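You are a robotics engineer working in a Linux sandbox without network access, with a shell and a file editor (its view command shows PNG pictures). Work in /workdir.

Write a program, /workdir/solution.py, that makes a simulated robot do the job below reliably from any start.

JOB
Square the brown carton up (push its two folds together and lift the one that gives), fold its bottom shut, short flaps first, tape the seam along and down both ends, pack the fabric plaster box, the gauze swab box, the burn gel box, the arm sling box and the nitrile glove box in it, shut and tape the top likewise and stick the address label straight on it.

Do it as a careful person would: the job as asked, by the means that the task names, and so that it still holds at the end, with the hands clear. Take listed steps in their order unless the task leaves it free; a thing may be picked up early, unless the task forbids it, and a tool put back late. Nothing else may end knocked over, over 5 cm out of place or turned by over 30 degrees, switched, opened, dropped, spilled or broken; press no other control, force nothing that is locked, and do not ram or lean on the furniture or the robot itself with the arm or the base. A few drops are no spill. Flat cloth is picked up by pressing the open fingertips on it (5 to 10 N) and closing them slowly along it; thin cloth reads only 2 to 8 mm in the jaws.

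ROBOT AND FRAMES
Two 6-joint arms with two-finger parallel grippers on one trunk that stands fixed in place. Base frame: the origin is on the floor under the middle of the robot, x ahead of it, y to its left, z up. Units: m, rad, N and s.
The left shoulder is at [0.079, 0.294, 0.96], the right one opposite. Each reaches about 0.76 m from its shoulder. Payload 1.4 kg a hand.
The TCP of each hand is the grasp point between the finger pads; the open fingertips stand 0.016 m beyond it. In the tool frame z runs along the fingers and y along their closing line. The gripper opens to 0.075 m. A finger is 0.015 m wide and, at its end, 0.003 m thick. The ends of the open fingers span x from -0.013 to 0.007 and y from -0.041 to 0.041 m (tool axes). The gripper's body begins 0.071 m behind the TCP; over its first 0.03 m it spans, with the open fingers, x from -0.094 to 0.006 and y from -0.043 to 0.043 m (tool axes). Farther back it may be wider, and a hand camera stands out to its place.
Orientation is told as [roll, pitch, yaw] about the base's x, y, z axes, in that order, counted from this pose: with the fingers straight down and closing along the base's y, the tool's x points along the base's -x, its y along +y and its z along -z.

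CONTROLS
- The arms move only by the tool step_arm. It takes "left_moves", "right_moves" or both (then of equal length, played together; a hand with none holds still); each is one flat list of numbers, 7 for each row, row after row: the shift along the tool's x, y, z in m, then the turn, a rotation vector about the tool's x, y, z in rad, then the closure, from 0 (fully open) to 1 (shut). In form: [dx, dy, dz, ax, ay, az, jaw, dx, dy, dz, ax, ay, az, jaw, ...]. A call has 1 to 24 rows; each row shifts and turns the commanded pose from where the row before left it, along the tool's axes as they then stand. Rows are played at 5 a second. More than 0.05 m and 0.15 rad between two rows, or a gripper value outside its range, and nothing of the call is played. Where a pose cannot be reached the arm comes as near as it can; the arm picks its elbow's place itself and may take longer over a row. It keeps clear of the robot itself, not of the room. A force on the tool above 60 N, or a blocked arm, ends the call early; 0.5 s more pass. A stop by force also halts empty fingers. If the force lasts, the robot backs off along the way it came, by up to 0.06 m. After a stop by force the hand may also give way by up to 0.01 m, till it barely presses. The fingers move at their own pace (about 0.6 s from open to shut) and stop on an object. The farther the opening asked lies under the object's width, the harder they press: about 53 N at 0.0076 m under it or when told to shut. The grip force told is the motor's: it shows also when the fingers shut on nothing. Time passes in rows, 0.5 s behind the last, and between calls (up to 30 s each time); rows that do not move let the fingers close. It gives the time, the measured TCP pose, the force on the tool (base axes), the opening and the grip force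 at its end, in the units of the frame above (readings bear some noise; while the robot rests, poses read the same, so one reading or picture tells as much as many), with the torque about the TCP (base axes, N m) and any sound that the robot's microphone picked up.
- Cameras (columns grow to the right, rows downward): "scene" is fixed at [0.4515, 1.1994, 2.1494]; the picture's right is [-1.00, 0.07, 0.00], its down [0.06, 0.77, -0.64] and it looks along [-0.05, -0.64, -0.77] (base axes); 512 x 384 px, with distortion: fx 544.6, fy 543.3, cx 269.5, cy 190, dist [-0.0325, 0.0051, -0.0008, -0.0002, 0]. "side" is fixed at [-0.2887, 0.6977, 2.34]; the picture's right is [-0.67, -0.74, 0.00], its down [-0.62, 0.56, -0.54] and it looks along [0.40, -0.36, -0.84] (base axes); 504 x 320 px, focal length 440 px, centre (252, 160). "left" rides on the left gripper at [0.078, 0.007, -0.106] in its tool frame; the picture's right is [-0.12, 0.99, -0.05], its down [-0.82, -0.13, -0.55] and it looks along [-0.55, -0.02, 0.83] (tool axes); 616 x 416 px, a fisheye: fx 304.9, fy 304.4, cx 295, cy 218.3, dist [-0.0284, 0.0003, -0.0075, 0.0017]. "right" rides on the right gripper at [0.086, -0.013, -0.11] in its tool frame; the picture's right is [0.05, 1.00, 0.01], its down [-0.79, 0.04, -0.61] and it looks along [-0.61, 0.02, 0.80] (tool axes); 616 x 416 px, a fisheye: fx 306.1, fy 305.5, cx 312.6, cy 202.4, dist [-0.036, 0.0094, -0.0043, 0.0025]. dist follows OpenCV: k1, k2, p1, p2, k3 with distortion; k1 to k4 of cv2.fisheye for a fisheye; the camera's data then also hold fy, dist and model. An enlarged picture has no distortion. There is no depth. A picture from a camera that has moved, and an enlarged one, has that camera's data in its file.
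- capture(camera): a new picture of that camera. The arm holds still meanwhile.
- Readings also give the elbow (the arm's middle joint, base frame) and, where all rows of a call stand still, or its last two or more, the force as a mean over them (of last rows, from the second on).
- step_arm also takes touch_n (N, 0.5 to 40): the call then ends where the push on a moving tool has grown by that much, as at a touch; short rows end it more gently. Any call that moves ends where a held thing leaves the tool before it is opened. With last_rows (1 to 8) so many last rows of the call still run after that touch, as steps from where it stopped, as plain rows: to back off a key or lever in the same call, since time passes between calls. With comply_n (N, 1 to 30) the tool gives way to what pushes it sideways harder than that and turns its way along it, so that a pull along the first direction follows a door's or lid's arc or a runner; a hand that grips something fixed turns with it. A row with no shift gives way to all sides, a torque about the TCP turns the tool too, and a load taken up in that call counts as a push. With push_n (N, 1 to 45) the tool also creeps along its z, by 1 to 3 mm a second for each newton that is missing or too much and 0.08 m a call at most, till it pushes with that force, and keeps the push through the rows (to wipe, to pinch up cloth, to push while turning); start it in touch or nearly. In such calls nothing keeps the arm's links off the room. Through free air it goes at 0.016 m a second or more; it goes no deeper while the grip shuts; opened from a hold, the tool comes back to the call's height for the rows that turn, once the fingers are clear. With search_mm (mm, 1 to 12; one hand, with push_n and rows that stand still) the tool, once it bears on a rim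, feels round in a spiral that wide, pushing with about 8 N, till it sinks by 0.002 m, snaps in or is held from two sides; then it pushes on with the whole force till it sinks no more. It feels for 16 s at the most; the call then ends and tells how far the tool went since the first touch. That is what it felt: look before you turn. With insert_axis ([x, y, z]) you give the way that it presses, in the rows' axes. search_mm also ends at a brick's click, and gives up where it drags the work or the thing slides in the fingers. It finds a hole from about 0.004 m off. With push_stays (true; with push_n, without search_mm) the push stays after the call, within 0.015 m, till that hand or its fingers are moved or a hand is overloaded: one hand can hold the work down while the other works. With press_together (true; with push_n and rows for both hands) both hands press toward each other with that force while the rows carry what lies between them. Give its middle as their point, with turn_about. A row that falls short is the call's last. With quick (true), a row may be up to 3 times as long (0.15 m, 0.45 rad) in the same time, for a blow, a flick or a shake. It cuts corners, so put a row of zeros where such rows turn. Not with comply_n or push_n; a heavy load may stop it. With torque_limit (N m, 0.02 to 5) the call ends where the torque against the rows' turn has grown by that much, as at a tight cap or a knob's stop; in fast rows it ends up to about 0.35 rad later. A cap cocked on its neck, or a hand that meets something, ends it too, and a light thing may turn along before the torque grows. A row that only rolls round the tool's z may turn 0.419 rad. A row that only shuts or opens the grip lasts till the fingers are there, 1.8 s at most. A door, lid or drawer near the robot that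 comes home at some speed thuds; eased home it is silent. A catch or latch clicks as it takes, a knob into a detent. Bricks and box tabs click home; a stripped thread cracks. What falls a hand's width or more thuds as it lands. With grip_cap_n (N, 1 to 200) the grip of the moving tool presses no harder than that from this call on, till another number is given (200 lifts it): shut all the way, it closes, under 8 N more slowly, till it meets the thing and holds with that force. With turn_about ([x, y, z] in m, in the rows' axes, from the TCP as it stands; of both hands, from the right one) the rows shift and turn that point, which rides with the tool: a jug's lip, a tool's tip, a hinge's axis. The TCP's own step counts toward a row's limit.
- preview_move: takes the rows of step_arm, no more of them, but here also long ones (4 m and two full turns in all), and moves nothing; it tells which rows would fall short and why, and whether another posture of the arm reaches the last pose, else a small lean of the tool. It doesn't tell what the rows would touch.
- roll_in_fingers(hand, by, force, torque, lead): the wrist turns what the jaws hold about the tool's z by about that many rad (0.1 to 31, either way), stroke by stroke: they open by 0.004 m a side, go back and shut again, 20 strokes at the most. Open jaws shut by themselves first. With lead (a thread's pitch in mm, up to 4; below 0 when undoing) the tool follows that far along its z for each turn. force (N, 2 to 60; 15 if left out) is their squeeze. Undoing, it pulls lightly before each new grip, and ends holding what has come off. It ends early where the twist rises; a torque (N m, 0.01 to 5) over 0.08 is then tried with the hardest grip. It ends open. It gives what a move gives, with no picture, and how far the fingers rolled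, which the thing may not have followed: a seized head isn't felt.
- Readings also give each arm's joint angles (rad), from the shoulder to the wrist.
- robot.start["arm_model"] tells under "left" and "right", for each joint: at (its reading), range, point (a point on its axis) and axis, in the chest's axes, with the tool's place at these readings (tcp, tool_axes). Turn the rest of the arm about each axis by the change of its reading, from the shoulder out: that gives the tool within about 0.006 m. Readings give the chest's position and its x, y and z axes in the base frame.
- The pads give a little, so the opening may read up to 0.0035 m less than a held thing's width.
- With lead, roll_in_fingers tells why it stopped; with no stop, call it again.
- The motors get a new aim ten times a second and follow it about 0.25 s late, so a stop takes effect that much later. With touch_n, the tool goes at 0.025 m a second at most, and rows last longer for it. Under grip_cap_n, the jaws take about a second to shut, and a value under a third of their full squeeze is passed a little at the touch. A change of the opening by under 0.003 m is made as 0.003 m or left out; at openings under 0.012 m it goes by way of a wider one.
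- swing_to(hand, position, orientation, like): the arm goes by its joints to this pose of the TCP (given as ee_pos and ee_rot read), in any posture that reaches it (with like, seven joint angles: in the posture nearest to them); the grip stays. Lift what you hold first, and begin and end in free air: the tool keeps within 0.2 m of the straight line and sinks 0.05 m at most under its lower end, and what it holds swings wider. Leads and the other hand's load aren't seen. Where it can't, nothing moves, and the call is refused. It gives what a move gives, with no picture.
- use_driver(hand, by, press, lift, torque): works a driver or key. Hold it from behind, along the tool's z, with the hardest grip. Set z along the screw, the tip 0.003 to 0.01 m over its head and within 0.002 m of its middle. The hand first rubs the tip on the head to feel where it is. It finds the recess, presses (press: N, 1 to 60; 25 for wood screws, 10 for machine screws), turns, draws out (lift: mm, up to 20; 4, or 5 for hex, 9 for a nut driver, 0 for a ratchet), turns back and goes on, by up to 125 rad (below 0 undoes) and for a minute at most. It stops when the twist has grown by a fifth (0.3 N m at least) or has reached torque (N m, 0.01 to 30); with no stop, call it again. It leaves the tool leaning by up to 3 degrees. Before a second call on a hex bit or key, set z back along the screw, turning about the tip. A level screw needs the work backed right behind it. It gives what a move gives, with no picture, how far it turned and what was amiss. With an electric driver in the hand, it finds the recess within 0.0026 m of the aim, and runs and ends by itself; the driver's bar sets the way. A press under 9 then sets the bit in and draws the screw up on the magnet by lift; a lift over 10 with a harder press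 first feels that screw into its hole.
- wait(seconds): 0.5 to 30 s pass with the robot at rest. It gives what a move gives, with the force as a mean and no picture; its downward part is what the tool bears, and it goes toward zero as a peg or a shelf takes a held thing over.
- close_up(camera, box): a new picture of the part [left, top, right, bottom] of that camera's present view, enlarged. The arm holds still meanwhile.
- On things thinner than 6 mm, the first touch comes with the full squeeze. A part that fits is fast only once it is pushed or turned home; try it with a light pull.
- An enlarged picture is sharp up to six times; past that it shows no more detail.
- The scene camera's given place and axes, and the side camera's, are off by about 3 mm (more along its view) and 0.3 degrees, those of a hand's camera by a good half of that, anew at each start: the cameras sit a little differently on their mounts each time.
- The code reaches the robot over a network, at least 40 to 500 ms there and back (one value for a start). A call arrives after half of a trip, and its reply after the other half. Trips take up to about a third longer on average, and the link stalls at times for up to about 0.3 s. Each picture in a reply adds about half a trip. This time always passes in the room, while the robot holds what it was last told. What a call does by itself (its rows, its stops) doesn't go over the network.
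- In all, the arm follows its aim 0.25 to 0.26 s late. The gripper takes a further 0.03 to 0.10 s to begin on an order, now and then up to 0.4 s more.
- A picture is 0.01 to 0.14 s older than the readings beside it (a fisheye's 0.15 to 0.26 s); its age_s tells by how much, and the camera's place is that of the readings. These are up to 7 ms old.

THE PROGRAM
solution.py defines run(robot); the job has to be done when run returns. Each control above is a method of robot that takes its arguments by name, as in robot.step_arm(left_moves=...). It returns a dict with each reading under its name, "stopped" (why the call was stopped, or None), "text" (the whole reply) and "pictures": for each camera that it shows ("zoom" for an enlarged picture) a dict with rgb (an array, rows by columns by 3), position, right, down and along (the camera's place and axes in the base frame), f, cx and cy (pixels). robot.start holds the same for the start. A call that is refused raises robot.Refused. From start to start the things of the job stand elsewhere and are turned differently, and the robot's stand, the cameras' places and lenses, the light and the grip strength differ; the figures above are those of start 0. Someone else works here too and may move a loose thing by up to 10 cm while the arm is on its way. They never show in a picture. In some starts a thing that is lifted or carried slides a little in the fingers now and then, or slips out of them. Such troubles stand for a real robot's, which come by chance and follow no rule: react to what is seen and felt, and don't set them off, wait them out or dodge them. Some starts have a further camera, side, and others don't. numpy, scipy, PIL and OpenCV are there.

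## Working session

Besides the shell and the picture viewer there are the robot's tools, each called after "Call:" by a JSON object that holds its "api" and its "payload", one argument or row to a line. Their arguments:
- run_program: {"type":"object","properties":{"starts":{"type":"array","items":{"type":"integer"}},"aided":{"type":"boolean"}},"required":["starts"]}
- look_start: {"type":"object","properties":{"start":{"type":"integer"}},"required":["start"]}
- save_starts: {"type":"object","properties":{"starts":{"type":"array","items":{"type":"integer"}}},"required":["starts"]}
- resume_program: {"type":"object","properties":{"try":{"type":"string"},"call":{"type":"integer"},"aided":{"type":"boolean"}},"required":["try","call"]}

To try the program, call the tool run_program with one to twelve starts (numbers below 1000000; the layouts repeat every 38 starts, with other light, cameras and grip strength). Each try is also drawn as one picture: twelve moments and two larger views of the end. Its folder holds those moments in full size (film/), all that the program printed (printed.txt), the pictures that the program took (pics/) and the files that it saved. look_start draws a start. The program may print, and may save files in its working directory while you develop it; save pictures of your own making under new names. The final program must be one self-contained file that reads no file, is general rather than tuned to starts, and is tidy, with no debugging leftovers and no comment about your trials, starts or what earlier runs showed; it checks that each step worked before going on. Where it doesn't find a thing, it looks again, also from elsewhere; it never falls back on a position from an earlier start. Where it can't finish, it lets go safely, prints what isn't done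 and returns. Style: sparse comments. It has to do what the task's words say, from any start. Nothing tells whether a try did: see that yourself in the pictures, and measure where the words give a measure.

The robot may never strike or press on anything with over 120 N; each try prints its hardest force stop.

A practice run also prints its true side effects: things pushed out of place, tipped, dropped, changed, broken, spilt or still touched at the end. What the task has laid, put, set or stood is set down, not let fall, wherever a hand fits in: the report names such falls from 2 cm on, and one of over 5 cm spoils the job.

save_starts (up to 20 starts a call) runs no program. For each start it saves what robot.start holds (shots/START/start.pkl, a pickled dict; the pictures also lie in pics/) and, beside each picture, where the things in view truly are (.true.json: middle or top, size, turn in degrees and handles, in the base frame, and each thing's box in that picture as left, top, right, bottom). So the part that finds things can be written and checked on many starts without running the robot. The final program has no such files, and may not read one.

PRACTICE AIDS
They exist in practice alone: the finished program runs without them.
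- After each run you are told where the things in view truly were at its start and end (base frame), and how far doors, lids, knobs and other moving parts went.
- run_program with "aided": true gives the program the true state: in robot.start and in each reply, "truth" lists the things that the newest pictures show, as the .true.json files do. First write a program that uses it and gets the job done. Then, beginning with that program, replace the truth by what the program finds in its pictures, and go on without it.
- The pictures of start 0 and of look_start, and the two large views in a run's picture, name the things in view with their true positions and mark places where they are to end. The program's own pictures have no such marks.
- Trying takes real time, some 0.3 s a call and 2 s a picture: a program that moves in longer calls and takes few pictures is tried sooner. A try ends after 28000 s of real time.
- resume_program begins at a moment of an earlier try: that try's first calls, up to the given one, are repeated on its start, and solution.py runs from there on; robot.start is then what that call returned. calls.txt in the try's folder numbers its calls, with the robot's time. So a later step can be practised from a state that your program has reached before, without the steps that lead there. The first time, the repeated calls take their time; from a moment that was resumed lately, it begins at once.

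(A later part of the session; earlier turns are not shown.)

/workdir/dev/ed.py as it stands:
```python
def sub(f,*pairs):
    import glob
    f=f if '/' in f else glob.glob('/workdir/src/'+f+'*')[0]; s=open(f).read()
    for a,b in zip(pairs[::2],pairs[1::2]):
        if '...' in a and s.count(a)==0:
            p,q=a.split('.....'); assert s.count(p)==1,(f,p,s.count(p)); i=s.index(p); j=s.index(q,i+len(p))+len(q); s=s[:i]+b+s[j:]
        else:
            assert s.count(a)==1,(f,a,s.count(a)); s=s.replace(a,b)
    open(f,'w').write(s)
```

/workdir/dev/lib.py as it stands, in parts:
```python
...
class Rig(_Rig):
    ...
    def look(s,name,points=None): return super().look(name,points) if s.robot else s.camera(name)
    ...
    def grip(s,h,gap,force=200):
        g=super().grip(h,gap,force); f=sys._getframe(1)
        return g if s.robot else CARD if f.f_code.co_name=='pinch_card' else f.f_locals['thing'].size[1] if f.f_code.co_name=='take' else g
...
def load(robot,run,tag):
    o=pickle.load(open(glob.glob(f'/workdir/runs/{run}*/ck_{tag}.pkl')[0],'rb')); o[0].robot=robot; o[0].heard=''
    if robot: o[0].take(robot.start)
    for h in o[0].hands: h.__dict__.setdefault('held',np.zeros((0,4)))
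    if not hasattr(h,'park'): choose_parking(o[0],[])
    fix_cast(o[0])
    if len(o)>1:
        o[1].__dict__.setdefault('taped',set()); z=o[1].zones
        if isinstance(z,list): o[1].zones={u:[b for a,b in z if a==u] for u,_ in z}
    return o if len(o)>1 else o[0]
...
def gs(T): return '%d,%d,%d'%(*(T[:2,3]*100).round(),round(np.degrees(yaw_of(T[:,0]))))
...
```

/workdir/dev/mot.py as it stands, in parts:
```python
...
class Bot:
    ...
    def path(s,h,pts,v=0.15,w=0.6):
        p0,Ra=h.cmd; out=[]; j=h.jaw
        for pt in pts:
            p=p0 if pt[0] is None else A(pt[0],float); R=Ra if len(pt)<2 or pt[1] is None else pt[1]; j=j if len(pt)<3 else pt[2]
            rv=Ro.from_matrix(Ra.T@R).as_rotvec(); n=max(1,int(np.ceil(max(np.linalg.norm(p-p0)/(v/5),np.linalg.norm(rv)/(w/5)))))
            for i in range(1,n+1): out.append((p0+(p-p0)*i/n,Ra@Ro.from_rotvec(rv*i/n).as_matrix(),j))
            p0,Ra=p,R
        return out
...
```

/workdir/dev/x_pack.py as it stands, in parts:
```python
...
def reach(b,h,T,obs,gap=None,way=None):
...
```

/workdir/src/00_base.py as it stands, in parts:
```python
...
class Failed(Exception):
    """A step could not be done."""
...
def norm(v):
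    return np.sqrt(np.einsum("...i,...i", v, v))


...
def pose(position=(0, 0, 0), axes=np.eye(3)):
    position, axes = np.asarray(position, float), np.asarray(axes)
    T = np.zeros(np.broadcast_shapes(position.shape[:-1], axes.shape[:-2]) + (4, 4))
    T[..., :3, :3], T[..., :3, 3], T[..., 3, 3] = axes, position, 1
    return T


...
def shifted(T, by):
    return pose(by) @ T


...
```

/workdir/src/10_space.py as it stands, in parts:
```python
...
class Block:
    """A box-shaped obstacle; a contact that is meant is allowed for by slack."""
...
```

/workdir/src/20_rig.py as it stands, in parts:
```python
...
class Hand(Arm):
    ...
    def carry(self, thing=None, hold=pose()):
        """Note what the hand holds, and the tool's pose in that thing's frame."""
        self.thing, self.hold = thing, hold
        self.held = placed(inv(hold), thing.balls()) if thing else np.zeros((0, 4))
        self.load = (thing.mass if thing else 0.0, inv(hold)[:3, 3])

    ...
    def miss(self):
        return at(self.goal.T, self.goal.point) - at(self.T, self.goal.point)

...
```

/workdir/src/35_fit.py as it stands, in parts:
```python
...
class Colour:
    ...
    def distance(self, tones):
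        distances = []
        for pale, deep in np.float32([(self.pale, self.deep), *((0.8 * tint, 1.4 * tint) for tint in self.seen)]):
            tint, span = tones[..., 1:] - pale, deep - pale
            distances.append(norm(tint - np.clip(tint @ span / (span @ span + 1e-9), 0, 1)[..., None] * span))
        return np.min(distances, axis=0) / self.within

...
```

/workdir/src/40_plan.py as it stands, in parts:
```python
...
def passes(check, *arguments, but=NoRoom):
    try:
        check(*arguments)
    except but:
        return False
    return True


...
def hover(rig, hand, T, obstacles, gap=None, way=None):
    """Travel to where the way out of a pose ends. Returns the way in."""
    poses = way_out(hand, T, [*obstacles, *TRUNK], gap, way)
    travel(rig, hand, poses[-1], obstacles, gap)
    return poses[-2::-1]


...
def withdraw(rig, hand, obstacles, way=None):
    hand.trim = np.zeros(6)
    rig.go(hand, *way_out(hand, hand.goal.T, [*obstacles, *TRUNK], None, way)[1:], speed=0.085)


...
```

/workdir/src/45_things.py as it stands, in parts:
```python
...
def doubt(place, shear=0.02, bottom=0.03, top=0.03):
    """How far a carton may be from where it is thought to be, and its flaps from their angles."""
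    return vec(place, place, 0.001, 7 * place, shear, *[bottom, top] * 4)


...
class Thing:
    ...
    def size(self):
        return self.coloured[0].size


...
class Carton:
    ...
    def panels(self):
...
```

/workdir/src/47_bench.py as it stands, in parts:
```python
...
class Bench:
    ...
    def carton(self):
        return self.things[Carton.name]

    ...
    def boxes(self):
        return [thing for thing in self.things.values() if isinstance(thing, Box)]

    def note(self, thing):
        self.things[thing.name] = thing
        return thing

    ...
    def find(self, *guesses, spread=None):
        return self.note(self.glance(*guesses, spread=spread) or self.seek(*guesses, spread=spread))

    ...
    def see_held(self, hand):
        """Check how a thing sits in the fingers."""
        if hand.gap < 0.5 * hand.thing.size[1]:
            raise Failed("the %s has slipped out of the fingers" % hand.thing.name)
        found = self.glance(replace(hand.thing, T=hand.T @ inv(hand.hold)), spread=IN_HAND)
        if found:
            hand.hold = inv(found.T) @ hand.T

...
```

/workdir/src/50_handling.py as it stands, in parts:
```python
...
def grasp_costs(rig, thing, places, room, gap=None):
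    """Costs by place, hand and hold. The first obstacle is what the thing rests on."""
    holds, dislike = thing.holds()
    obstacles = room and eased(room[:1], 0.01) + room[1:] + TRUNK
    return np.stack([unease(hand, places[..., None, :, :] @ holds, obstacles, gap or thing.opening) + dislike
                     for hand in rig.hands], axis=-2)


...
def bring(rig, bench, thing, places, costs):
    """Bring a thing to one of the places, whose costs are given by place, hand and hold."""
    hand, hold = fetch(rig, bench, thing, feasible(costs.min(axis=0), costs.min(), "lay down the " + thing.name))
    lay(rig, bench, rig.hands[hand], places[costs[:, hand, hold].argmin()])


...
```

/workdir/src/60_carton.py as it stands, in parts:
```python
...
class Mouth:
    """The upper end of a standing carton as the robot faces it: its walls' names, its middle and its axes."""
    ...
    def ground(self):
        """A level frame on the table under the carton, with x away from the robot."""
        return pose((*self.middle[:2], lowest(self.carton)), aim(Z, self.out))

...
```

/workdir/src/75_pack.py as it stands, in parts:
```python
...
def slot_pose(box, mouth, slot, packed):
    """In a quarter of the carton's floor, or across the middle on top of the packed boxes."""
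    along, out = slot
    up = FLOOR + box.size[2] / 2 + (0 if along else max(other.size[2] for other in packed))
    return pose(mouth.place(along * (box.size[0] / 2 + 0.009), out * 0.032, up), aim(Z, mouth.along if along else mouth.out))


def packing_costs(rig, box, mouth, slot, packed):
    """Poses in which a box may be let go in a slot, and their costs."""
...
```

Call:
{"api": "resume_program", "payload": {
  "try": "098_start44",
  "call": 396,
  "aided": true
}}

```text
start 44: the program ran to its end; ended at 941 s after 179 calls; force stops 0; side effects: fabric plaster box was let fall 3 cm into its place; picture: runs/111_start44/film.png
truly, at the start (base frame, m): brown carton middle [0.426, 0.04, 0.748], turned -86.0 degrees; fabric plaster box middle [0.422, 0.256, 0.758], turned -172.0 degrees; brown carton inside top [0.381, 0.037, 0.824], turned -86.0 degrees; gauze swab box middle [0.345, -0.452, 0.763], turned 34.0 degrees; burn gel box middle [0.402, 0.38, 0.76], turned 1.0 degrees; arm sling box middle [0.315, 0.28, 0.76], turned 151.0 degrees; nitrile glove box middle [0.589, -0.439, 0.761], turned 120.0 degrees; address label middle [0.537, 0.292, 0.821], turned -86.0 degrees; red tape gun middle [0.476, -0.301, 0.775], turned 8.0 degrees; brown carton right bottom flap middle [0.353, -0.15, 0.75], turned to -0.0 degrees (shut 90.0, open 0.0); brown carton back bottom flap middle [0.346, -0.115, 0.757], turned to 0.0 degrees (shut 90.0, open 0.0); label feeder middle [0.572, 0.294, 0.783], turned -86.0 degrees; brown carton right wall middle [0.437, -0.145, 0.75], turned to 2.0 degrees (shut 90.0, open 0.0); brown carton back wall middle [0.435, -0.11, 0.757], turned to 178.0 degrees (shut 90.0, open 0.0)
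truly, at the end (base frame, m): brown carton middle [0.502, -0.02, 0.798], turned -64.0 degrees; fabric plaster box middle [0.381, -0.009, 0.765], turned -55.0 degrees; brown carton inside top [0.433, -0.054, 0.754], turned -64.0 degrees; gauze swab box middle [0.447, -0.006, 0.771], turned 113.0 degrees; burn gel box middle [0.427, -0.117, 0.767], turned 116.0 degrees; arm sling box middle [0.315, 0.28, 0.76], turned 151.0 degrees; nitrile glove box middle [0.495, -0.093, 0.768], turned -72.0 degrees; address label middle [0.537, 0.292, 0.821], turned -86.0 degrees; brown carton left top flap middle [0.386, 0.044, 0.883], turned to -0.1 degrees (shut 90.0, open 0.0); brown carton back top flap middle [0.366, -0.093, 0.887], turned to -1.4 degrees (shut 90.0, open 0.0); brown carton front top flap middle [0.503, -0.02, 0.887], turned to -1.4 degrees (shut 90.0, open 0.0); brown carton left wall middle [0.386, 0.044, 0.798], turned to 87.4 degrees (shut 90.0, open 0.0); brown carton back wall middle [0.367, -0.093, 0.798], turned to 92.6 degrees (shut 90.0, open 0.0); brown carton right top flap middle [0.484, -0.157, 0.883], turned to 0.4 degrees (shut 90.0, open 0.0); brown carton left bottom flap middle [0.404, 0.01, 0.751], turned to 89.8 degrees (shut 90.0, open 0.0); brown carton back bottom flap middle [0.401, -0.076, 0.748], turned to 90.1 degrees (shut 90.0, open 0.0)
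truly, parts that move: brown carton right bottom flap turns from 90 (shut) to 0 (open) degrees: -0 at the start, -0 to 132.9 on the way, 89.8 at the end; brown carton back bottom flap turns from 90 (shut) to 0 (open) degrees: 0 at the start, -13.1 to 90.3 on the way, 90.1 at the end; brown carton right wall turns from 90 (shut) to 0 (open) degrees: 2 at the start, 2 to 135 on the way, 87.4 at the end; brown carton back wall turns from 90 (shut) to 0 (open) degrees: 178 at the start, 45 to 178 on the way, 92.6 at the end; brown carton left bottom flap turns from 90 (shut) to 0 (open) degrees: 0 at the start, 0 to 127.7 on the way, 89.8 at the end; brown carton left wall turns from 90 (shut) to 0 (open) degrees: 2 at the start, 2 to 135 on the way, 87.4 at the end; brown carton left top flap turns from 90 (shut) to 0 (open) degrees: 0 at the start, -10.4 to 0 on the way, -0.1 at the end; brown carton front bottom flap turns from 90 (shut) to 0 (open) degrees: 0 at the start, -1.6 to 90.3 on the way, 90.2 at the end
417 r gauze F [-0.  0. -0.] e [1 0 0] tilt 28 | now front:5@[-41,-34,-33] ft:0@[-85,-38,-60] right:3@[,87,,0,-118] rt:0@[,87,,0,-118] lt:-3@[-85,38,-60] | goal front:5@[-40,-34,-33] ft:0@[-85,-38,-60] right:3@[,87,,0,-118] rt:0@[,87,,0,-118] lt:-2@[-85,38,-60]
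448 r nitri F [ -4. -10.  30.] e [-14   7 -14] tilt 19 | now front:0@[-40,-32,-33] ft:-5@[-85,-35,-60] rt:-6@[,25,,0,-126] | goal front:4@[-60,-34,-46] ft:0@[-85,-35,-60] rt:-4@[,45,,0,-124]
510 l burn  F [-0. -0. -2.] e [-1 -1 -3] tilt 19 | now rt:0@[-85,29,-60] lt:-1@[,87,,0,-118] | goal right:7@[-85,29,-60] rt:0@[-85,29,-60] lt:0@[,87,,0,-118]
567 l fabri F [ 1. 10. 26.] e [  7 -20 -19] tilt 11 | now left:0@held lt:-12@[,45,,0,-124] gauze:0@[-12,25,,9] | goal back:6@[,-6,-36,-60] bt:6@[,-6,-36,-60] lt:-6@[,65,,0,-122] gauze:-5@[,-8,28,-12]
DONE 575 calls 318 s 171 MB
```

View /workdir/view/a.png

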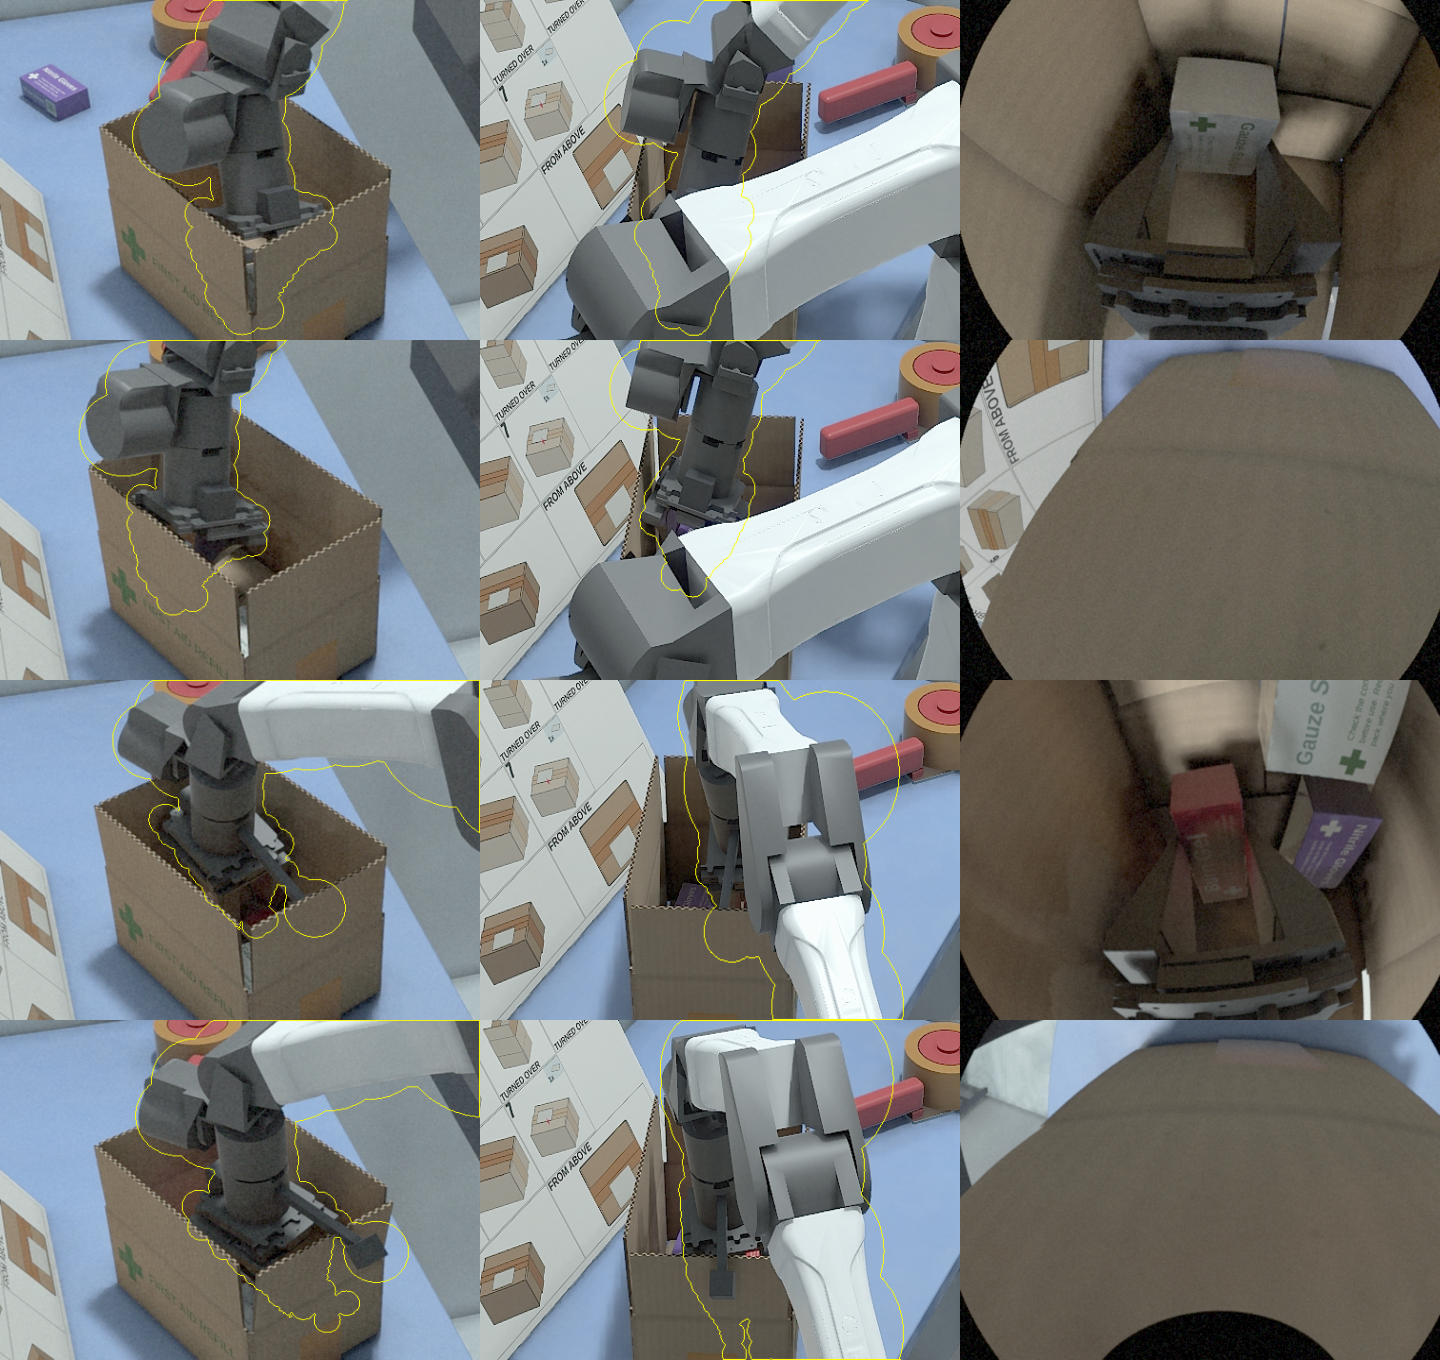

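```bash
cd /workdir && cat src/60_carton.py; sed -n 1,30p src/10_space.py
```

```text
# ---------------------------------------------------------------- turning the carton

CLASP = 6.0
LEVEL_AXES = np.array([turn(Z, bearing) @ turn(Y, np.pi / 2 + dip) @ turn(Z, roll) for bearing, dip, roll
                       in product(np.arange(-2.4, 2.41, 0.12), (0, 0.09, 0.18), np.arange(24) * np.pi / 12)])


class Mouth:
    """The upper end of a standing carton as the robot faces it: its walls' names, its middle and its axes."""

    def __init__(self, carton):
        self.end = TOP if carton.T[2, 2] > 0 else BOTTOM
        self.right, self.left = sorted(("left", "right"), key=lambda name: carton.wall(name)[0][:3, 1] @ (-0.5, 1, 0))
        self.along = unit(carton.T[:3, 0] * (1, 1, 0)) * (1 if self.left == "right" else -1)
        self.out = np.cross(self.along, Z)
        self.near, self.far = sorted(("front", "back"), key=lambda name: carton.wall(name)[0][:3, 1] @ self.out)
        self.middle = np.mean([carton.flap(name, self.end)[0][:3, 3] for name in (self.near, self.far)], axis=0) + CARD / 2 * Z
        self.carton = carton

    def place(self, along=0.0, out=0.0, up=0.0):
        return self.middle + along * self.along + out * self.out + up * Z

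    def ground(self):
        """A level frame on the table under the carton, with x away from the robot."""
        return pose((*self.middle[:2], lowest(self.carton)), aim(Z, self.out))

    def moved_to(self, ground):
        return replace(self.carton, T=ground @ inv(self.ground()) @ self.carton.T)

    def fold(self, name):
        return self.carton.folds.get((name, self.end), 0.0)

    def folded(self, short, *long):
        """The carton with its short flaps and, if given, its near and its far flap at these angles."""
        return self.carton.folded(self.end, left=short, right=short, **dict(zip((self.near, self.far), long)))

    def flaps(self, *names):
        return [(name, self.end) for name in names or WALLS]

    def doubt(self, place, folds):
        return doubt(place, 0.02, *(folds, 0.02)[::-self.end])


def standing(carton, ground, end):
    """The carton stood on a level frame with that end up; what is now its upper wall faces the robot."""
    return resting(carton, ground @ pose(axes=aim(end * Z, end * Y * (-1 if carton.T[2, 1] < -0.5 else 1))), ground[2, 3])


def carton_balls(carton):
    """Balls along the carton's outermost edges."""
    return np.vstack([placed(T, string((-length / 2, 0, z), (length / 2, 0, z), 0.004, 6))
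                      for T, length in (carton.flap(*flap) for flap in FLAPS) for z in (0, FLAP)])


def choose_ground(bench, balls, room, liking, check, what):
    """Find a level frame that has room for the balls and passes a check. Returns what the check gives for it."""
    grounds = bench.places(rad(np.arange(-20, 71, 5)), 0.016)
    rim = np.c_[turn(Z, np.arange(12) * np.pi / 6) @ X * (HALF_WIDTH, HALF, 0), np.zeros(12)]
    margin = bench.margin(placed(grounds, rim)).min(axis=1).clip(None, 0.06)
    usable = (margin > 0.012) & (np.abs(grounds[:, 1, 3]) < 0.35) & (grounds[:, 0, 3] < 0.58)
    grounds = grounds[usable]
    clear = clearance(placed(grounds, balls), room[1:] + TRUNK, 0.06)
    cost = 6 * (1 - margin[usable] / 0.06) ** 2 + 8 * (1 - clear / 0.06) ** 2 + 100 * (clear < 0.009)
    grounds, cost = grounds[cost < 100], cost[cost < 100]
    cost += liking(grounds)
    for _ in range(min(np.sum(cost < 100), 60)):
        k = cost.argmin()
        try:
            return check(grounds[k])
        except NoRoom:
            cost += 3 * np.exp(-(effort(grounds, grounds[k]) / 0.04) ** 2)
            cost[k] = np.inf
    raise NoRoom("there is no room to " + what)


def effort(grounds, start):
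    """How far a carton's ends have to go between level frames."""
    return norm((grounds - start)[..., :3, 3]) + 0.15 * norm((grounds - start)[..., :3, 0])


def clasp_way(hand, stages, spot, room):
    """Aims that press shut fingertips on an end wall from stage to stage. They hold only while the hand is about level."""
    name, stations, pushes = max(("left", "right"), key=lambda wall: stages[0].wall(wall)[0][1, 1] * hand.side), [], []
    for stage in stages:
        wall = stage.panels()[name]
        pushes.append(-wall.T[:3, 1])
        axes = LEVEL_AXES[LEVEL_AXES[:, :, 2] @ pushes[-1] > 0.4]
        corners = np.where(axes.mT @ pushes[-1] > 0, (0.007, 0.003, 0.016), (-0.008, -0.003, 0.016))
        T = touching(at(wall.T, (stage.T[:3, :3] @ spot) @ wall.T[:3, :3] * (1, 0, 1) + CARD / 2 * Y), axes, corners)
        T = T[(hand.joints(T)[1] > 0.05) & (hand.joints(shifted(T, -0.015 * pushes[-1]))[1] > 0.03)]
        T = T[clearance(placed(T, tool_balls(0)), [wall]) > -0.0005]
        stations.append((T, room + TRUNK + stage.blocks(*WALLS)))
    way = feasible(*best_way(hand, stations, 0), "clasp the carton")
    return [Aim(T, 0, CLASP * push) for T, push in zip(way, pushes)]


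def clasp_ways(rig, stages, spot, room):
    swept = clearance(np.array([carton_balls(stage) for stage in stages[1:]]), room[1:] + TRUNK)
    feasible(None, 100 * (swept.min() < 0.008), "move the carton")
    return {hand: clasp_way(hand, stages, spot, room) for hand in rig.hands}, stages[-1]


def clasp(rig, bench, ways, end):
    """Move the carton between both hands; it can swing about the line between them."""
    start = bench.carton
    for hand, way in ways.items():
        reach(rig, hand, shifted(way[0].T, -0.015 * unit(way[0].push)), bench.room(), 0, way=Z - way[0].push)
    bench.confirm(start)
    rig.move({hand: [way[0].T, way[0]] for hand, way in ways.items()}, 0.04)
    rig.move({hand: way[1:] for hand, way in ways.items()}, 0.045, 0.3, rest=2)
    rig.move({hand: [way[-1].T, shifted(way[-1].T, -0.015 * unit(way[-1].push))] for hand, way in ways.items()}, 0.04)
    bench.note(end)
    for hand, way in ways.items():
        withdraw(rig, hand, bench.room(), way=Z - way[-1].push)
    stand_clear(rig, bench)
    bench.find(end, start, spread=doubt(0.01))


def near_side(carton):
    return -0.055 * Mouth(carton).out @ carton.T[:3, :3]


def swivel(rig, bench):
    """Push the standing carton's left end away till the right hand can get at its right end. Returns its mouth."""
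    for _ in range(3):
        mouth = Mouth(bench.carton)
        if not passes(clasp_way, rig.right, [mouth.carton.varied(vec(0, 0, 0, 0.1))], near_side(mouth.carton), []):
            shove(rig, bench, mouth.carton, mouth.place(0.085, -HALF_WIDTH - 0.014, -0.04), 0.075 * turn(Z, -0.15) @ mouth.out, 0, 0.9,
                  turned(mouth.carton.T, mouth.place(-0.1), Z, -0.33))
    return Mouth(bench.carton)


def tip_over(rig, bench, goal):
    """Lift the standing carton by its near side, so that it rolls on to its far wall, where it can be stood on the goal."""
    mouth, room = swivel(rig, bench), bench.room(Carton)
    carton, start, spot = mouth.carton, mouth.ground(), near_side(mouth.carton)
    rolled = [inv(start) @ resting(carton, turned(carton.T, at(carton.T, spot), mouth.along, angle), bench.table).T
              for angle in rad([0, 15, 32, 46, 70, 80, 90])]
    rolled = [shifted(T, vec(0.009 * k, 0, lift)) for k, (T, lift) in enumerate(zip(rolled, (0, 0, 0.005, 0.025, 0.04, 0.015, 0)))]

    def check(ground):
        stages = [replace(carton, T=between(start, ground, share) @ T) for share, T in zip((0, 0.05, 0.15, 0.4, 0.75, 1, 1), rolled)]
        rolling_way(rig, stages[-1], standing(stages[-1], goal, -mouth.end), room)
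        return clasp_ways(rig, stages, spot, room)

    balls = carton_balls(replace(carton, T=rolled[-1]))
    clasp(rig, bench, *choose_ground(bench, balls, room, lambda grounds: 30 * effort(grounds, goal), check, "turn the carton over"))


def rolling_way(rig, lying, upright, room):
    """A hand and poses that stand a lying carton up: pinch the upper flap, lift, and roll half a turn about the slanting fingers."""
    end, name = Mouth(upright).end, max(WALLS, key=lambda wall: lying.wall(wall)[0][2, 1])
    best = (None, np.inf)
    for hand, slant, flip in product(rig.hands[::-1], np.arange(-0.6, 0.61, 0.15), (0, np.pi)):
        hold = pose((0, 0, FLAP - 0.028), turn(Y, slant) @ DOWN @ turn(Z, flip))
        held = placed(inv(lying.flap(name, end, -0.2)[0] @ hold), carton_balls(lying.folded(end, **{name: -0.2})))
        bends = np.arange(0.25, 1.0, 0.1)
        first, last = (carton.flap(name, end, -bends)[0] @ hold for carton in (lying, upright))
        open_ones = pose(at(lying.flap(name, end)[0], hold[:3, 3]), first[:, :3, :3])
        taking = unease(hand, first, room + TRUNK, 0.014) + unease(hand, open_ones, room + TRUNK, 0.06) + 4 * bends ** 2
        leaving = (unease(hand, last, room + TRUNK, 0.05) + 4 * bends ** 2)[:5]
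        before, ends = open_ones[taking.argmin()], (first[taking.argmin()], last[leaving.argmin()])
        total = 3 * slant ** 2 + taking.min() + leaving.min()
        if total > min(best[1], 100):
            continue
        axes = hand.tool(np.linspace(*hand.joints(np.array(ends))[0], 13))[:, :3, :3]
        places = np.linspace(ends[0][:3, 3], ends[1][:3, 3], 13)
        for back, clear in product((0, 0.04, 0.08), (0.04, 0.08, 0.11)):
            way = pose(places - back * unit(ends[0][:3, 2] * (1, 1, 0)), axes)
            way[:, 2, 3] += np.maximum(lowest(lying) + clear - placed(way, held)[..., 2].min(axis=1), 0)
            free = clearance(placed(way, held), room + TRUNK, 0.04).min()
            cost = total + unease(hand, way, room + TRUNK, 0).max() + 10 * (back + clear) + 10 * (1 - free / 0.04) ** 2
            best = min(best, ((hand, [before, ends[0], *way, ends[1]]), cost + 100 * (free < 0.01)), key=lambda plan: plan[1])
    return feasible(*best, "stand the carton up")


def stand_up(rig, bench, ground, end):
    lying = bench.carton
    upright = standing(lying, ground, end)
    hand, (before, *way) = rolling_way(rig, lying, upright, bench.room(Carton))
    hover(rig, hand, before, bench.room(), 0.06)
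    bench.confirm(lying)
    reach(rig, hand, before, bench.room(), 0.06)
    rig.go(hand, Aim(between(before, way[0], 0.5), 0.03), Aim(way[0], 0.014), speed=0.03)
    pinch_card(rig, hand, 30)
    rig.go(hand, *way[1:], speed=0.1, spin=0.5)
    bench.note(upright)
    rig.go(hand, Aim(way[-1], None, -1.5 * Z), speed=0.04)
    rig.go(hand, way[-1])
    rig.grip(hand, 0.05)
    withdraw(rig, hand, bench.room())
    stand_clear(rig, bench)
    bench.find(upright, lying, spread=Mouth(upright).doubt(0.014, 0.1))


def pinch_card(rig, hand, force=200):
    if not 0.3 * CARD < rig.grip(hand, 0, force) < 2.5 * CARD:
        raise Failed("a flap was not gripped")


def slide(rig, bench, liking, avoided=()):
    """Slide the standing carton to a place that is liked, between both hands."""
    mouth, room = swivel(rig, bench), bench.room(Carton)
    start, spot = mouth.ground(), 0.028 * Z

    def check(ground):
        return clasp_ways(rig, [mouth.moved_to(T) for T in between(start, ground, np.linspace(0, 1, 5))], spot, room)

    balls = carton_balls(mouth.moved_to(pose()))
    clasp(rig, bench, *choose_ground(bench, balls, [*room, *avoided], liking, check, "move the carton"))


def stand(rig, bench, ground, end):
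    """Get the carton to stand near a level frame, with that end up."""
    for _ in range(6):
        axis = bench.carton.T[:3, 2] * end
        if abs(axis[2]) < 0.7:
            stand_up(rig, bench, ground, end if axis[0] < 0 else -end)
        elif axis[2] < 0:
            tip_over(rig, bench, ground)
        elif passes(check_flaps, rig, Mouth(bench.carton), bench.room(Carton)):
            return
        else:
            slide(rig, bench, lambda grounds: 200 * effort(grounds, ground))
    raise Failed("the carton does not stand as it should")


# ---------------------------------------------------------------- clearance

@dataclass
class Block:
    """A box-shaped obstacle; a contact that is meant is allowed for by slack."""
    T: np.ndarray
    size: np.ndarray
    slack: float = 0.0

    def distance(self, points):
        d = np.abs((points - self.T[:3, 3]) @ self.T[:3, :3]) - np.asarray(self.size) / 2
        return norm(np.maximum(d, 0)) + np.minimum(d.max(axis=-1), 0) + self.slack

    @property
    def corners(self):
        return at(self.T, np.array(list(product((-0.5, 0.5), repeat=3))) * self.size)

    def edges(self):
        """Points on the edges, each with the edge's direction."""
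        points = np.array(list(product(np.linspace(-0.42, 0.42, 7), (-0.5, 0.5), (-0.5, 0.5))))
        return np.vstack([np.c_[at(self.T, np.roll(points, k, axis=1) * self.size), np.tile(self.T[:3, k], (len(points), 1))]
                          for k in range(3) if self.size[k] > 0.005])

    def hides(self, eye, points):
        half = np.maximum(np.asarray(self.size) / 2 - self.slack - 0.0004, 0)
        start, way = (eye - self.T[:3, 3]) @ self.T[:3, :3], (points - eye) @ self.T[:3, :3] + 1e-12
        middle, reach = -start / way, half / np.abs(way)
        return (middle - reach).max(axis=-1).clip(0) < (middle + reach).min(axis=-1).clip(None, 1)
```

```bash
cd /workdir && python3 - <<'EOF'
import sys; sys.path.insert(0,'/workdir/dev')
from ed import sub
sub('10','(0.065, 0, -0.122), 0.012, 4)','(0.065, 0, -0.122), 0.011, 8)')
sub('20','''            if norm(at(hand.T, point) - at(hand.goal.T, point)) < within:
''','''            if not within < norm(at(hand.T, point) - at(hand.goal.T, point)) < 0.018:
''')
sub('45','''    spread, enough = vec(0.006, 0.006, 0.0007, 0.08), 0.27
''','''    spread, enough, needed = vec(0.006, 0.006, 0.0007, 0.08), 0.27, 0.27
''','''opening, squeeze, half_turn = OPEN_WIDTH, 3.0, np.pi / 2''','''opening, squeeze, half_turn, needed = OPEN_WIDTH, 3.0, np.pi / 2, 0.42''',
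'''name, half_turn, spread, enough = "carton", np.pi / 2, doubt(0.006), 0.33''','''name, half_turn, spread, enough, needed = "carton", np.pi / 2, doubt(0.006), 0.33, 0.33''')
sub('47','''        return found, support / thing.enough * np.clip(np.sqrt(share / 0.5), trust, 1)
''','''        if isinstance(thing, Box) and min(hider.distance(found.T[:3, 3]) for hider in hiders) < 0.004:
            return found, 0.0
        return found, support * min(np.clip(np.sqrt(share / 0.5), trust, 1) / thing.enough, 1 / thing.needed)
''','''self.packed, self.taped = rig, {}, [], {}, {}, set()''','''self.packed = rig, {}, [], {}, {}
        self.taped, self.lost = set(), set()''',
'''        views = [self.rig.look(name) for name in (*self.rig.fixed, "left", "right")]
        for thing in (self.gun''','''        while self.lost:
            thing = self.things[self.lost.pop()]
            if not passes(self.seek, thing, but=Failed) and isinstance(thing, Box) and norm((thing.T - carton.T)[:2, 3]) < 0.2:
                self.note(replace(thing, T=pose(carton.T[:3, 3])))
        views = [self.rig.look(name) for name in (*self.rig.fixed, "left", "right")]
        for thing in (self.gun''')
sub('50','''> 0.006:
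        raise Failed("the %s was not gripped"''','''> 0.006:
        bench.lost.add(thing.name)
        raise Failed("the %s was not gripped"''',
'''def lay(rig, bench, hand, place):.....    withdraw(rig, hand, bench.room(), way=Z)
''','''def set_down(rig, hand, most):
    """Lower what the hand holds till it bears, and ease the pressure."""
    start, free = hand.goal.T, np.clip(hand.miss[2], -0.004, 0.002)
    for down in np.arange(0.004, most + 0.001, 0.004):
        if hand.miss[2] < free - 0.005:
            break
        rig.go(hand, shifted(start, -down * Z), speed=0.02)
    hand.carry()
    rig.go(hand, shifted(hand.goal.T, -hand.miss), speed=0.04, rest=2)


def lay(rig, bench, hand, place):
    thing, room = replace(hand.thing, T=place), bench.room()
    hover(rig, hand, place @ hand.hold, room, way=Z)
    bench.see_held(hand)
    reach(rig, hand, shifted(place, 0.005 * Z) @ hand.hold, room, way=Z)
    set_down(rig, hand, 0.008)
    bench.note(thing)
    rig.grip(hand, min(hand.gap + (0.03 if thing.mass else 0.011), OPEN_WIDTH))
    withdraw(rig, hand, bench.room(), way=Z)
''','''* (1, 1, 0))))
            hand.carry()''','''* (1, 1, 0))))
            bench.lost.add(hand.thing.name)
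            hand.carry()''')
sub('60','''    rig.go(hand, *way[1:], speed=0.1, spin=0.5).....    rig.go(hand, way[-1])
''','''    rig.go(hand, *way[1:-1], shifted(way[-1], 0.014 * Z), speed=0.1, spin=0.5)
    bench.note(upright)
    set_down(rig, hand, 0.016)
''')
sub('75','''    walls = [replace(block, slack=0.004 + 0.005 * (key[1] == TOP)) for key, block in mouth.carton.panels().items() if key[1] != BOTTOM]
''','''    walls = [Block(block.T @ pose(0.02 * Y), block.size + 0.04 * Y, 0.004 + 0.005 * (key[1] == TOP))
             for key, block in mouth.carton.panels().items() if key[1] != BOTTOM]
''','''def pack_one(rig, bench):.....bench.packed.values()))
''','''def free_slots(bench):
    return [slot for slot in QUARTERS if slot not in bench.packed] or [ON_TOP]


def count_packed(bench, mouth):
    for box in bench.boxes:
        if np.all(np.abs(at(inv(mouth.ground()), box.T[:3, 3]))[:2] < (HALF_WIDTH, HALF)):
            places = {slot: slot_pose(box, mouth, slot, bench.packed.values()) for slot in free_slots(bench)}
            slot = min(places, key=lambda slot: norm((places[slot] - box.T)[:2, 3]))
            bench.packed[slot] = replace(bench.things.pop(box.name), T=places[slot])


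def pack_one(rig, bench):
    """Pack the box that goes in most easily; the widest ones come last."""
    mouth, plans = Mouth(bench.find(bench.carton)), []
    count_packed(bench, mouth)
    for box in bench.boxes:
        first = grasp_costs(rig, box, box.T, bench.room(box))
        for slot in free_slots(bench):
            places, costs = packing_costs(rig, box, mouth, slot, bench.packed.values())
            plans.append((np.min(np.minimum(first, HANDY) + costs) + 20 * (first.min() > 100) + 100 * box.size[1], box, places, costs))
    if plans:
        bring(rig, bench, *min(plans, key=lambda plan: plan[0])[1:])
        count_packed(bench, mouth)
''')
EOF
sed -i "s/o\[1\].__dict__.setdefault('taped',set());/o[1].__dict__.setdefault('taped',set()); o[1].__dict__.setdefault('lost',set());/" dev/lib.py
cat src/85_layout.py; cat dev/t_dry.py
```

```text
# ---------------------------------------------------------------- sharing out the table

def crowded(grounds, zone, things):
    """For each level frame, how many of the things lie in a zone that is built over it."""
    return sum(clearance(placed(inv(grounds) @ thing.T, thing.balls()), [zone]) < 0.004 for thing in things)


class Layout:
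    """Where the carton is to stand for each piece of work, and where the gun lies meanwhile."""

    def __init__(self, rig, bench):
        self.rig, self.bench, self.home = rig, bench, None
        self.fixed = bench.room(Carton, GUN, *BOXES)
        self.folding, self.taping = {}, {}
        bench.zones = {Carton.name: []}
        for end in (BOTTOM, TOP):
            mouth = Mouth(standing(Carton(pose()).folded(BOTTOM, **dict.fromkeys(WALLS, FLAT * (end == TOP))), pose(), end))
            self.taping[end] = self.place_taping(Mouth(mouth.folded(FLAT, FLAT, FLAT)))
            self.folding[end] = self.place_folding(mouth, self.taping[end])
        self.keep_squaring_free(self.place_squaring(self.fixed))
        self.place_gun([box for box in bench.boxes if grasp_costs(rig, box, box.T, bench.room(box)).min() < 100])

    def place(self, balls, liking, check, reach):
        zone = Block(pose(), 2 * vec(HALF_WIDTH + 0.025, HALF + reach, 0.06))
        middle = self.bench.carton.folds_at().mean(axis=0)
        ground = choose_ground(self.bench, balls, self.fixed, lambda grounds: liking(grounds) + 8 * np.abs(grounds[:, 1, 3] - middle[1])
                               + crowded(grounds, zone, self.bench.boxes), check, "work on the carton")
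        self.bench.zones[Carton.name].append(replace(zone, T=ground))
        return ground

    def place_taping(self, mouth, most=3.5):
        left, right = self.rig.hands
        stations = gun_stations(mouth)

        def liking(grounds):
            T = grounds[:, None] @ stations @ GUN.holds()[0][FOR_TAPING, None, None]
            taping = (unease(right, T, [], None).max(axis=2) + unease(right, T[:, :, 5], TRUNK, 0.02, 0.03)).min(axis=0)
            holding = unease(left, grounds @ touching(mouth.place(0.03, 0.01, 0.05), flap_holding_axes(mouth)), [], None)
            on_gun = crowded(grounds, Block(pose(), 2 * vec(HALF_WIDTH, HALF, 0.1)), [self.bench.gun]) * (mouth.end == TOP)
            yaw_lacks = rad(55) + 2 * (grounds[:, 1, 3] + 0.05) - np.arcsin(grounds[:, 1, 0])
            return taping + 2 * holding + 3 * on_gun + 8 * np.maximum(yaw_lacks, 0) + 100 * (yaw_lacks > 0.45)

        def check(ground):
            check_taping(self.rig, Mouth(mouth.moved_to(ground)), self.fixed, most)
            return ground

        balls = np.vstack([carton_balls(mouth.carton), *placed(stations[[0, 5]], GUN.balls())])
        try:
            return self.place(balls, liking, check, 0.08 if mouth.end == TOP else 0.025)
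        except NoRoom:
            return self.place_taping(feasible(mouth, 10 * most, "tape the carton"), 2 * most)

    def place_folding(self, mouth, taping, leeway=0.01):
        errors = np.array([nudged(pose(), error) for error in ((0, 0, 0, 0), (0.012, 0.012, 0, -0.1), (0.012, -0.012, 0, 0.1))])

        def liking(grounds):
            holding = unease(self.rig.right, grounds[:, None] @ errors @ over_short_flaps(mouth, 0.02), [], None)
            return holding[:, 0] + np.minimum(holding[:, 1:], 4).sum(axis=1) + 15 * effort(grounds, taping)

        def check(ground):
            check_flaps(self.rig, Mouth(mouth.moved_to(nudged(ground, leeway * vec(-1, -1, 0, 5)))), self.fixed)
            hold = check_flaps(self.rig, Mouth(mouth.moved_to(ground)), self.fixed)
            drag = between(ground, taping, (0.5, 1)) @ inv(ground) @ hold
            return feasible(ground, unease(self.rig.left, drag, self.fixed + TRUNK, CARD).max(), "draw the carton along")

        try:
            return self.place(carton_balls(mouth.carton), liking, check, 0.035)
        except NoRoom:
            return self.place_folding(feasible(mouth, 100 * (not leeway), "fold the flaps"), taping, 0)

    def place_squaring(self, room):
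        """The flat carton, shifted as little as will let it be squared and stood up."""
        flat = self.bench.carton
        for along, away in sorted(product((0, 0.03, 0.06, 0.09, -0.04, -0.08), (0, 0.03, 0.05, 0.08, -0.04)), key=lambda by: norm(vec(*by) - 0.01)):
            carton = replace(flat, T=flat.T @ pose((along, 0, away)))
            stages = opening_stages(replace(carton, T=carton.T @ pose((-0.004, 0, -0.006))))
            lying = replace(stages[-1], shear=FLAT)
            if (all(fold_way(hand, stages, room)[2] < 100 for hand in self.rig.hands)
                    and passes(rolling_way, self.rig, lying, standing(lying, self.folding[BOTTOM], BOTTOM), room)):
                return carton
        return flat

    def keep_squaring_free(self, flat):
        stages = opening_stages(flat)
        zones = eased(self.bench.carton.blocks() + flat.blocks(), -0.01)
        for hand in self.rig.hands:
            plans = [fold_way(hand, stages, room) for room in (self.bench.room(Carton, GUN), self.fixed)]
            way, gap, _ = plans[0] if plans[0][-1] < plans[1][-1] + 1.5 else plans[1]
            zones.append(low_part(Cluster(np.vstack(placed(np.array(way), tool_balls(gap)))), self.bench))
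        self.bench.zones["squaring"] = zones

    def place_gun(self, loose):
        rig, bench, gun = self.rig, self.bench, self.bench.gun
        first = grasp_costs(rig, gun, gun.T, bench.room(GUN, Carton))
        then = np.full(first.shape, 25.0)
        then[1, FOR_TAPING] = 1, 0
        place, _, cost = find_place(rig, bench, gun, first, then, bench.room(GUN, *loose) + bench.kept_free(gun), loose)
        self.rest = feasible(place, cost, "turn the tape gun round")
        bench.zones[GUN.name] = eased(replace(gun, T=place).blocks(), -0.012) + [Block(place @ pose((-0.05, -0.017, 0)), vec(0.08, 0.11, 0.05))]

    def make_room(self):
        """Move the boxes that are in the way, as far as they can be moved now."""
        rig, bench = self.rig, self.bench
        mouth = Mouth(standing(Carton(pose()).folded(BOTTOM, **dict.fromkeys(WALLS, FLAT)), self.folding[TOP], TOP))
        for _, name in product(range(3), [box.name for box in bench.boxes]):
            box = bench.things[name]
            if clearance(placed(box.T[None], box.balls()), bench.kept_free(box))[0] < 0.004:
                then = np.min([packing_costs(rig, box, mouth, slot, [])[1].min(axis=0) for slot in QUARTERS], axis=0)
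                passes(put_aside, rig, bench, box, np.minimum(then, then.min() + 5))

    def square_up(self):
        rig, bench = self.rig, self.bench
        if bench.carton.shear < rad(10):
            flat = self.place_squaring(self.fixed + bench.gun.blocks())
            self.keep_squaring_free(flat)
            self.make_room()
            shift_flat(rig, bench, flat.T[:3, 3])
        square(rig, bench)
        del bench.zones["squaring"]

    def ready_gun(self):
        """Lay the gun out of the way, turned so that it can be taken for taping."""
        rig, bench = self.rig, self.bench
        self.make_room()
        if clearance(placed(self.rest[None], GUN.balls()), bench.others(GUN))[0] < 0.005:
            self.place_gun([])
        costs = grasp_costs(rig, GUN, self.rest, bench.room(GUN))
        hand = rig.hands[fetch(rig, bench, GUN, feasible(costs, costs.min(), "lay down the tape gun"))[0]]
        if self.home is None:
            self.home = hand.thing.T
        lay(rig, bench, hand, self.rest)

    def return_gun(self):
        rig, bench = self.rig, self.bench
        offs = np.array(list(product((0, -0.014, 0.014), (0, -0.014, 0.014), (0,), (0, -0.2, 0.2))))
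        places = np.array([nudged(self.home, off) for off in offs])
        bench.zones = {}
        for _ in range(3):
            costs = grasp_costs(rig, GUN, places, bench.room(GUN)) + norm(offs * (100, 100, 0, 7))[:, None, None]
            costs[clearance(placed(places, GUN.balls()), bench.others(GUN)) < 0.008] = 1e4
            if costs.min() < 100:
                return bring(rig, bench, GUN, places, costs)
            bench.find(bench.carton)
            start = swivel(rig, bench).ground()
            home = eased(replace(GUN, T=self.home).blocks(), -0.01) + [Block(self.home @ pose(-0.1 * X), vec(0.2, 0.13, 0.2))]
            slide(rig, bench, lambda grounds: 25 * effort(grounds, start), home)
        raise Failed("the tape gun's place is not free")
from lib import *
def g(T): return '%d,%d,%d'%(*(T[:2,3]*100).round(),round(np.degrees(yaw_of(T[:,0]))))
def dry(st,upto=99,J=None):
    w=IdealBench(st,J); b=w.rig; t0=time.time(); NOTES.clear(); out=''; words='layout'; lay_=None
    try:
        bring_within_reach(b,w); lay_=Layout(b,w); out=' '.join(g(T) for T in (lay_.folding[-1],lay_.taping[-1],lay_.folding[1],lay_.taping[1],lay_.rest))
        for k,(words,step) in enumerate(steps_of(b,w,lay_)[:upto]):
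            pickle.dump((b,w,lay_,k),open(f'/tmp/dry_{st}.pkl','wb')); step()
        res='OK'; out=''
    except Failed as e: res='FAIL %s: %s @%s'%(words,str(e).replace('there is no room to ','NR '),where(e))+(' '+tried())*('choose_ground' in where(e))
    print(st,out,res,b.n,'%ds'%(time.time()-t0),*sorted(set(n.split('<')[0]+n[-9:] for n in NOTES))[:3],flush=True)
if __name__=='__main__':
    from multiprocessing import Pool
    with Pool(2) as p: p.starmap(dry,[(st,int(sys.argv[2]) if len(sys.argv)>2 else 99) for st in eval(sys.argv[1])],1)
```

```bash
cd /workdir && dev/sol '' && dev/py t_dry.py '[6,35,18,8]'; free -m | head -2; grep -h DONE runs/*/printed.txt | tail -5
```

```text
import ok
6 41,-3,45 41,-3,60 41,-3,40 44,-9,45 42,-50,-120 FAIL pack the boxes: NR lay down the arm sling box @bring:157<pack_one:53 340 44s
35 52,-5,20 52,0,55 52,-1,25 52,-1,55 47,-35,60 FAIL pack the boxes: NR move the arm sling box @relay:116<put_aside:140<fetch:151<bring:157<pack_one:53 513 77s limit r take:52 J4 -0.03
18  OK 733 99s
8  OK 716 105s
               total        used        free      shared  buff/cache   available
Mem:            3984         360        3375          13         484        3624
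DONE 943 calls 1610 s
DONE 184 calls 107 s 149 MB
DONE 190 calls 55 s 154 MB
DONE 575 calls 318 s 171 MB
```

```bash
cd /workdir && cat > dev/t1.py <<'EOF'
from lib import *
for st in (6,35):
    b,w,lay,k=pickle.load(open(f'/tmp/dry_{st}.pkl','rb')); m=Mouth(w.carton); print(st,k,gs(m.ground()),{s:p.name[:4] for s,p in w.packed.items()})
    box=w.boxes[0]
    along,tilt=np.tile(np.array(list(product((0, 0.14, 0.28, -0.22), np.arange(-8, 4) * 0.15))).T,2)
    for packed in ([],list(w.packed.values())):
      for slot in QUARTERS+[ON_TOP]*bool(packed):
        P,c=packing_costs(b,box,m,slot,packed)
        print(' ',len(packed),slot,[(round(c[:,h].min(),1),sorted(set(np.degrees(tilt[c[:,h].min(0)<100]).round().astype(int).tolist()))) for h in (0,1)])
    f=grasp_costs(b,box,box.T,w.room(box)); print(box.name,gs(box.T),[sorted(set(np.degrees(tilt[f[h]<100]).round().astype(int).tolist())) for h in (0,1)])
EOF
dev/py t1.py
```

```text
6 13 41,-3,40 {(-1, 1): 'nitr', (-1, -1): 'fabr', (1, 1): 'gauz'}
  0 (-1, -1) [(np.float64(2.9), [-52, -43, -34, -26, -17, -9]), (np.float64(6.8), [-26, -17])]
  0 (-1, 1) [(np.float64(2.7), [-52, -43, -34, -26, -17]), (np.float64(2.4), [-52, -43, -34, -26, -17, 9, 17, 26])]
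  0 (1, -1) [(np.float64(115.3), []), (np.float64(106.9), [])]
  0 (1, 1) [(np.float64(116.1), []), (np.float64(2.3), [-52, -43, -34, -26, -17, -9, 17, 26])]
  3 (-1, -1) [(np.float64(2.9), [-52, -43, -34, -26, -17, -9]), (np.float64(6.8), [-26, -17])]
  3 (-1, 1) [(np.float64(2.7), [-52, -43, -34, -26, -17]), (np.float64(2.4), [-52, -43, -34, -26, -17, 9, 17, 26])]
  3 (1, -1) [(np.float64(115.3), []), (np.float64(106.9), [])]
  3 (1, 1) [(np.float64(116.1), []), (np.float64(2.5), [-43, -34, -26, -17, -9, 17, 26])]
  3 (0, 0) [(np.float64(3.8), [-9, 9]), (np.float64(3.8), [-9, 9])]
arm sling box 32,28,151 [[-52, -43, -34, -26, -17, -9, 0, 9, 17, 26], []]
35 14 53,-2,25 {(-1, 1): 'nitr', (1, 1): 'fabr', (-1, -1): 'burn', (1, -1): 'gauz'}
  0 (-1, -1) [(np.float64(3.0), [-60, -52, -43, -34]), (np.float64(10000.7), [])]
  0 (-1, 1) [(np.float64(2.7), [-52, -43, -34, -26]), (np.float64(2.4), [-52, -43, -34, -26, -17, 17, 26])]
  0 (1, -1) [(np.float64(116.5), []), (np.float64(107.5), [])]
  0 (1, 1) [(np.float64(118.1), []), (np.float64(2.5), [-60, -52, -43, -34, -26, -17, -9, 17, 26])]
  4 (-1, -1) [(np.float64(3.0), [-52, -43, -34]), (np.float64(10000.7), [])]
  4 (-1, 1) [(np.float64(2.7), [-52, -43, -34, -26]), (np.float64(3.1), [-52, -43, -34, -26, -17, 17, 26])]
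  4 (1, -1) [(np.float64(116.5), []), (np.float64(108.4), [])]
  4 (1, 1) [(np.float64(118.1), []), (np.float64(3.1), [-52, -43, -34, -26, -17, -9, 17, 26])]
  4 (0, 0) [(np.float64(109.3), []), (np.float64(4.1), [-9])]
arm sling box 58,51,18 [[-52, -43, -34, -26, -17], []]
```

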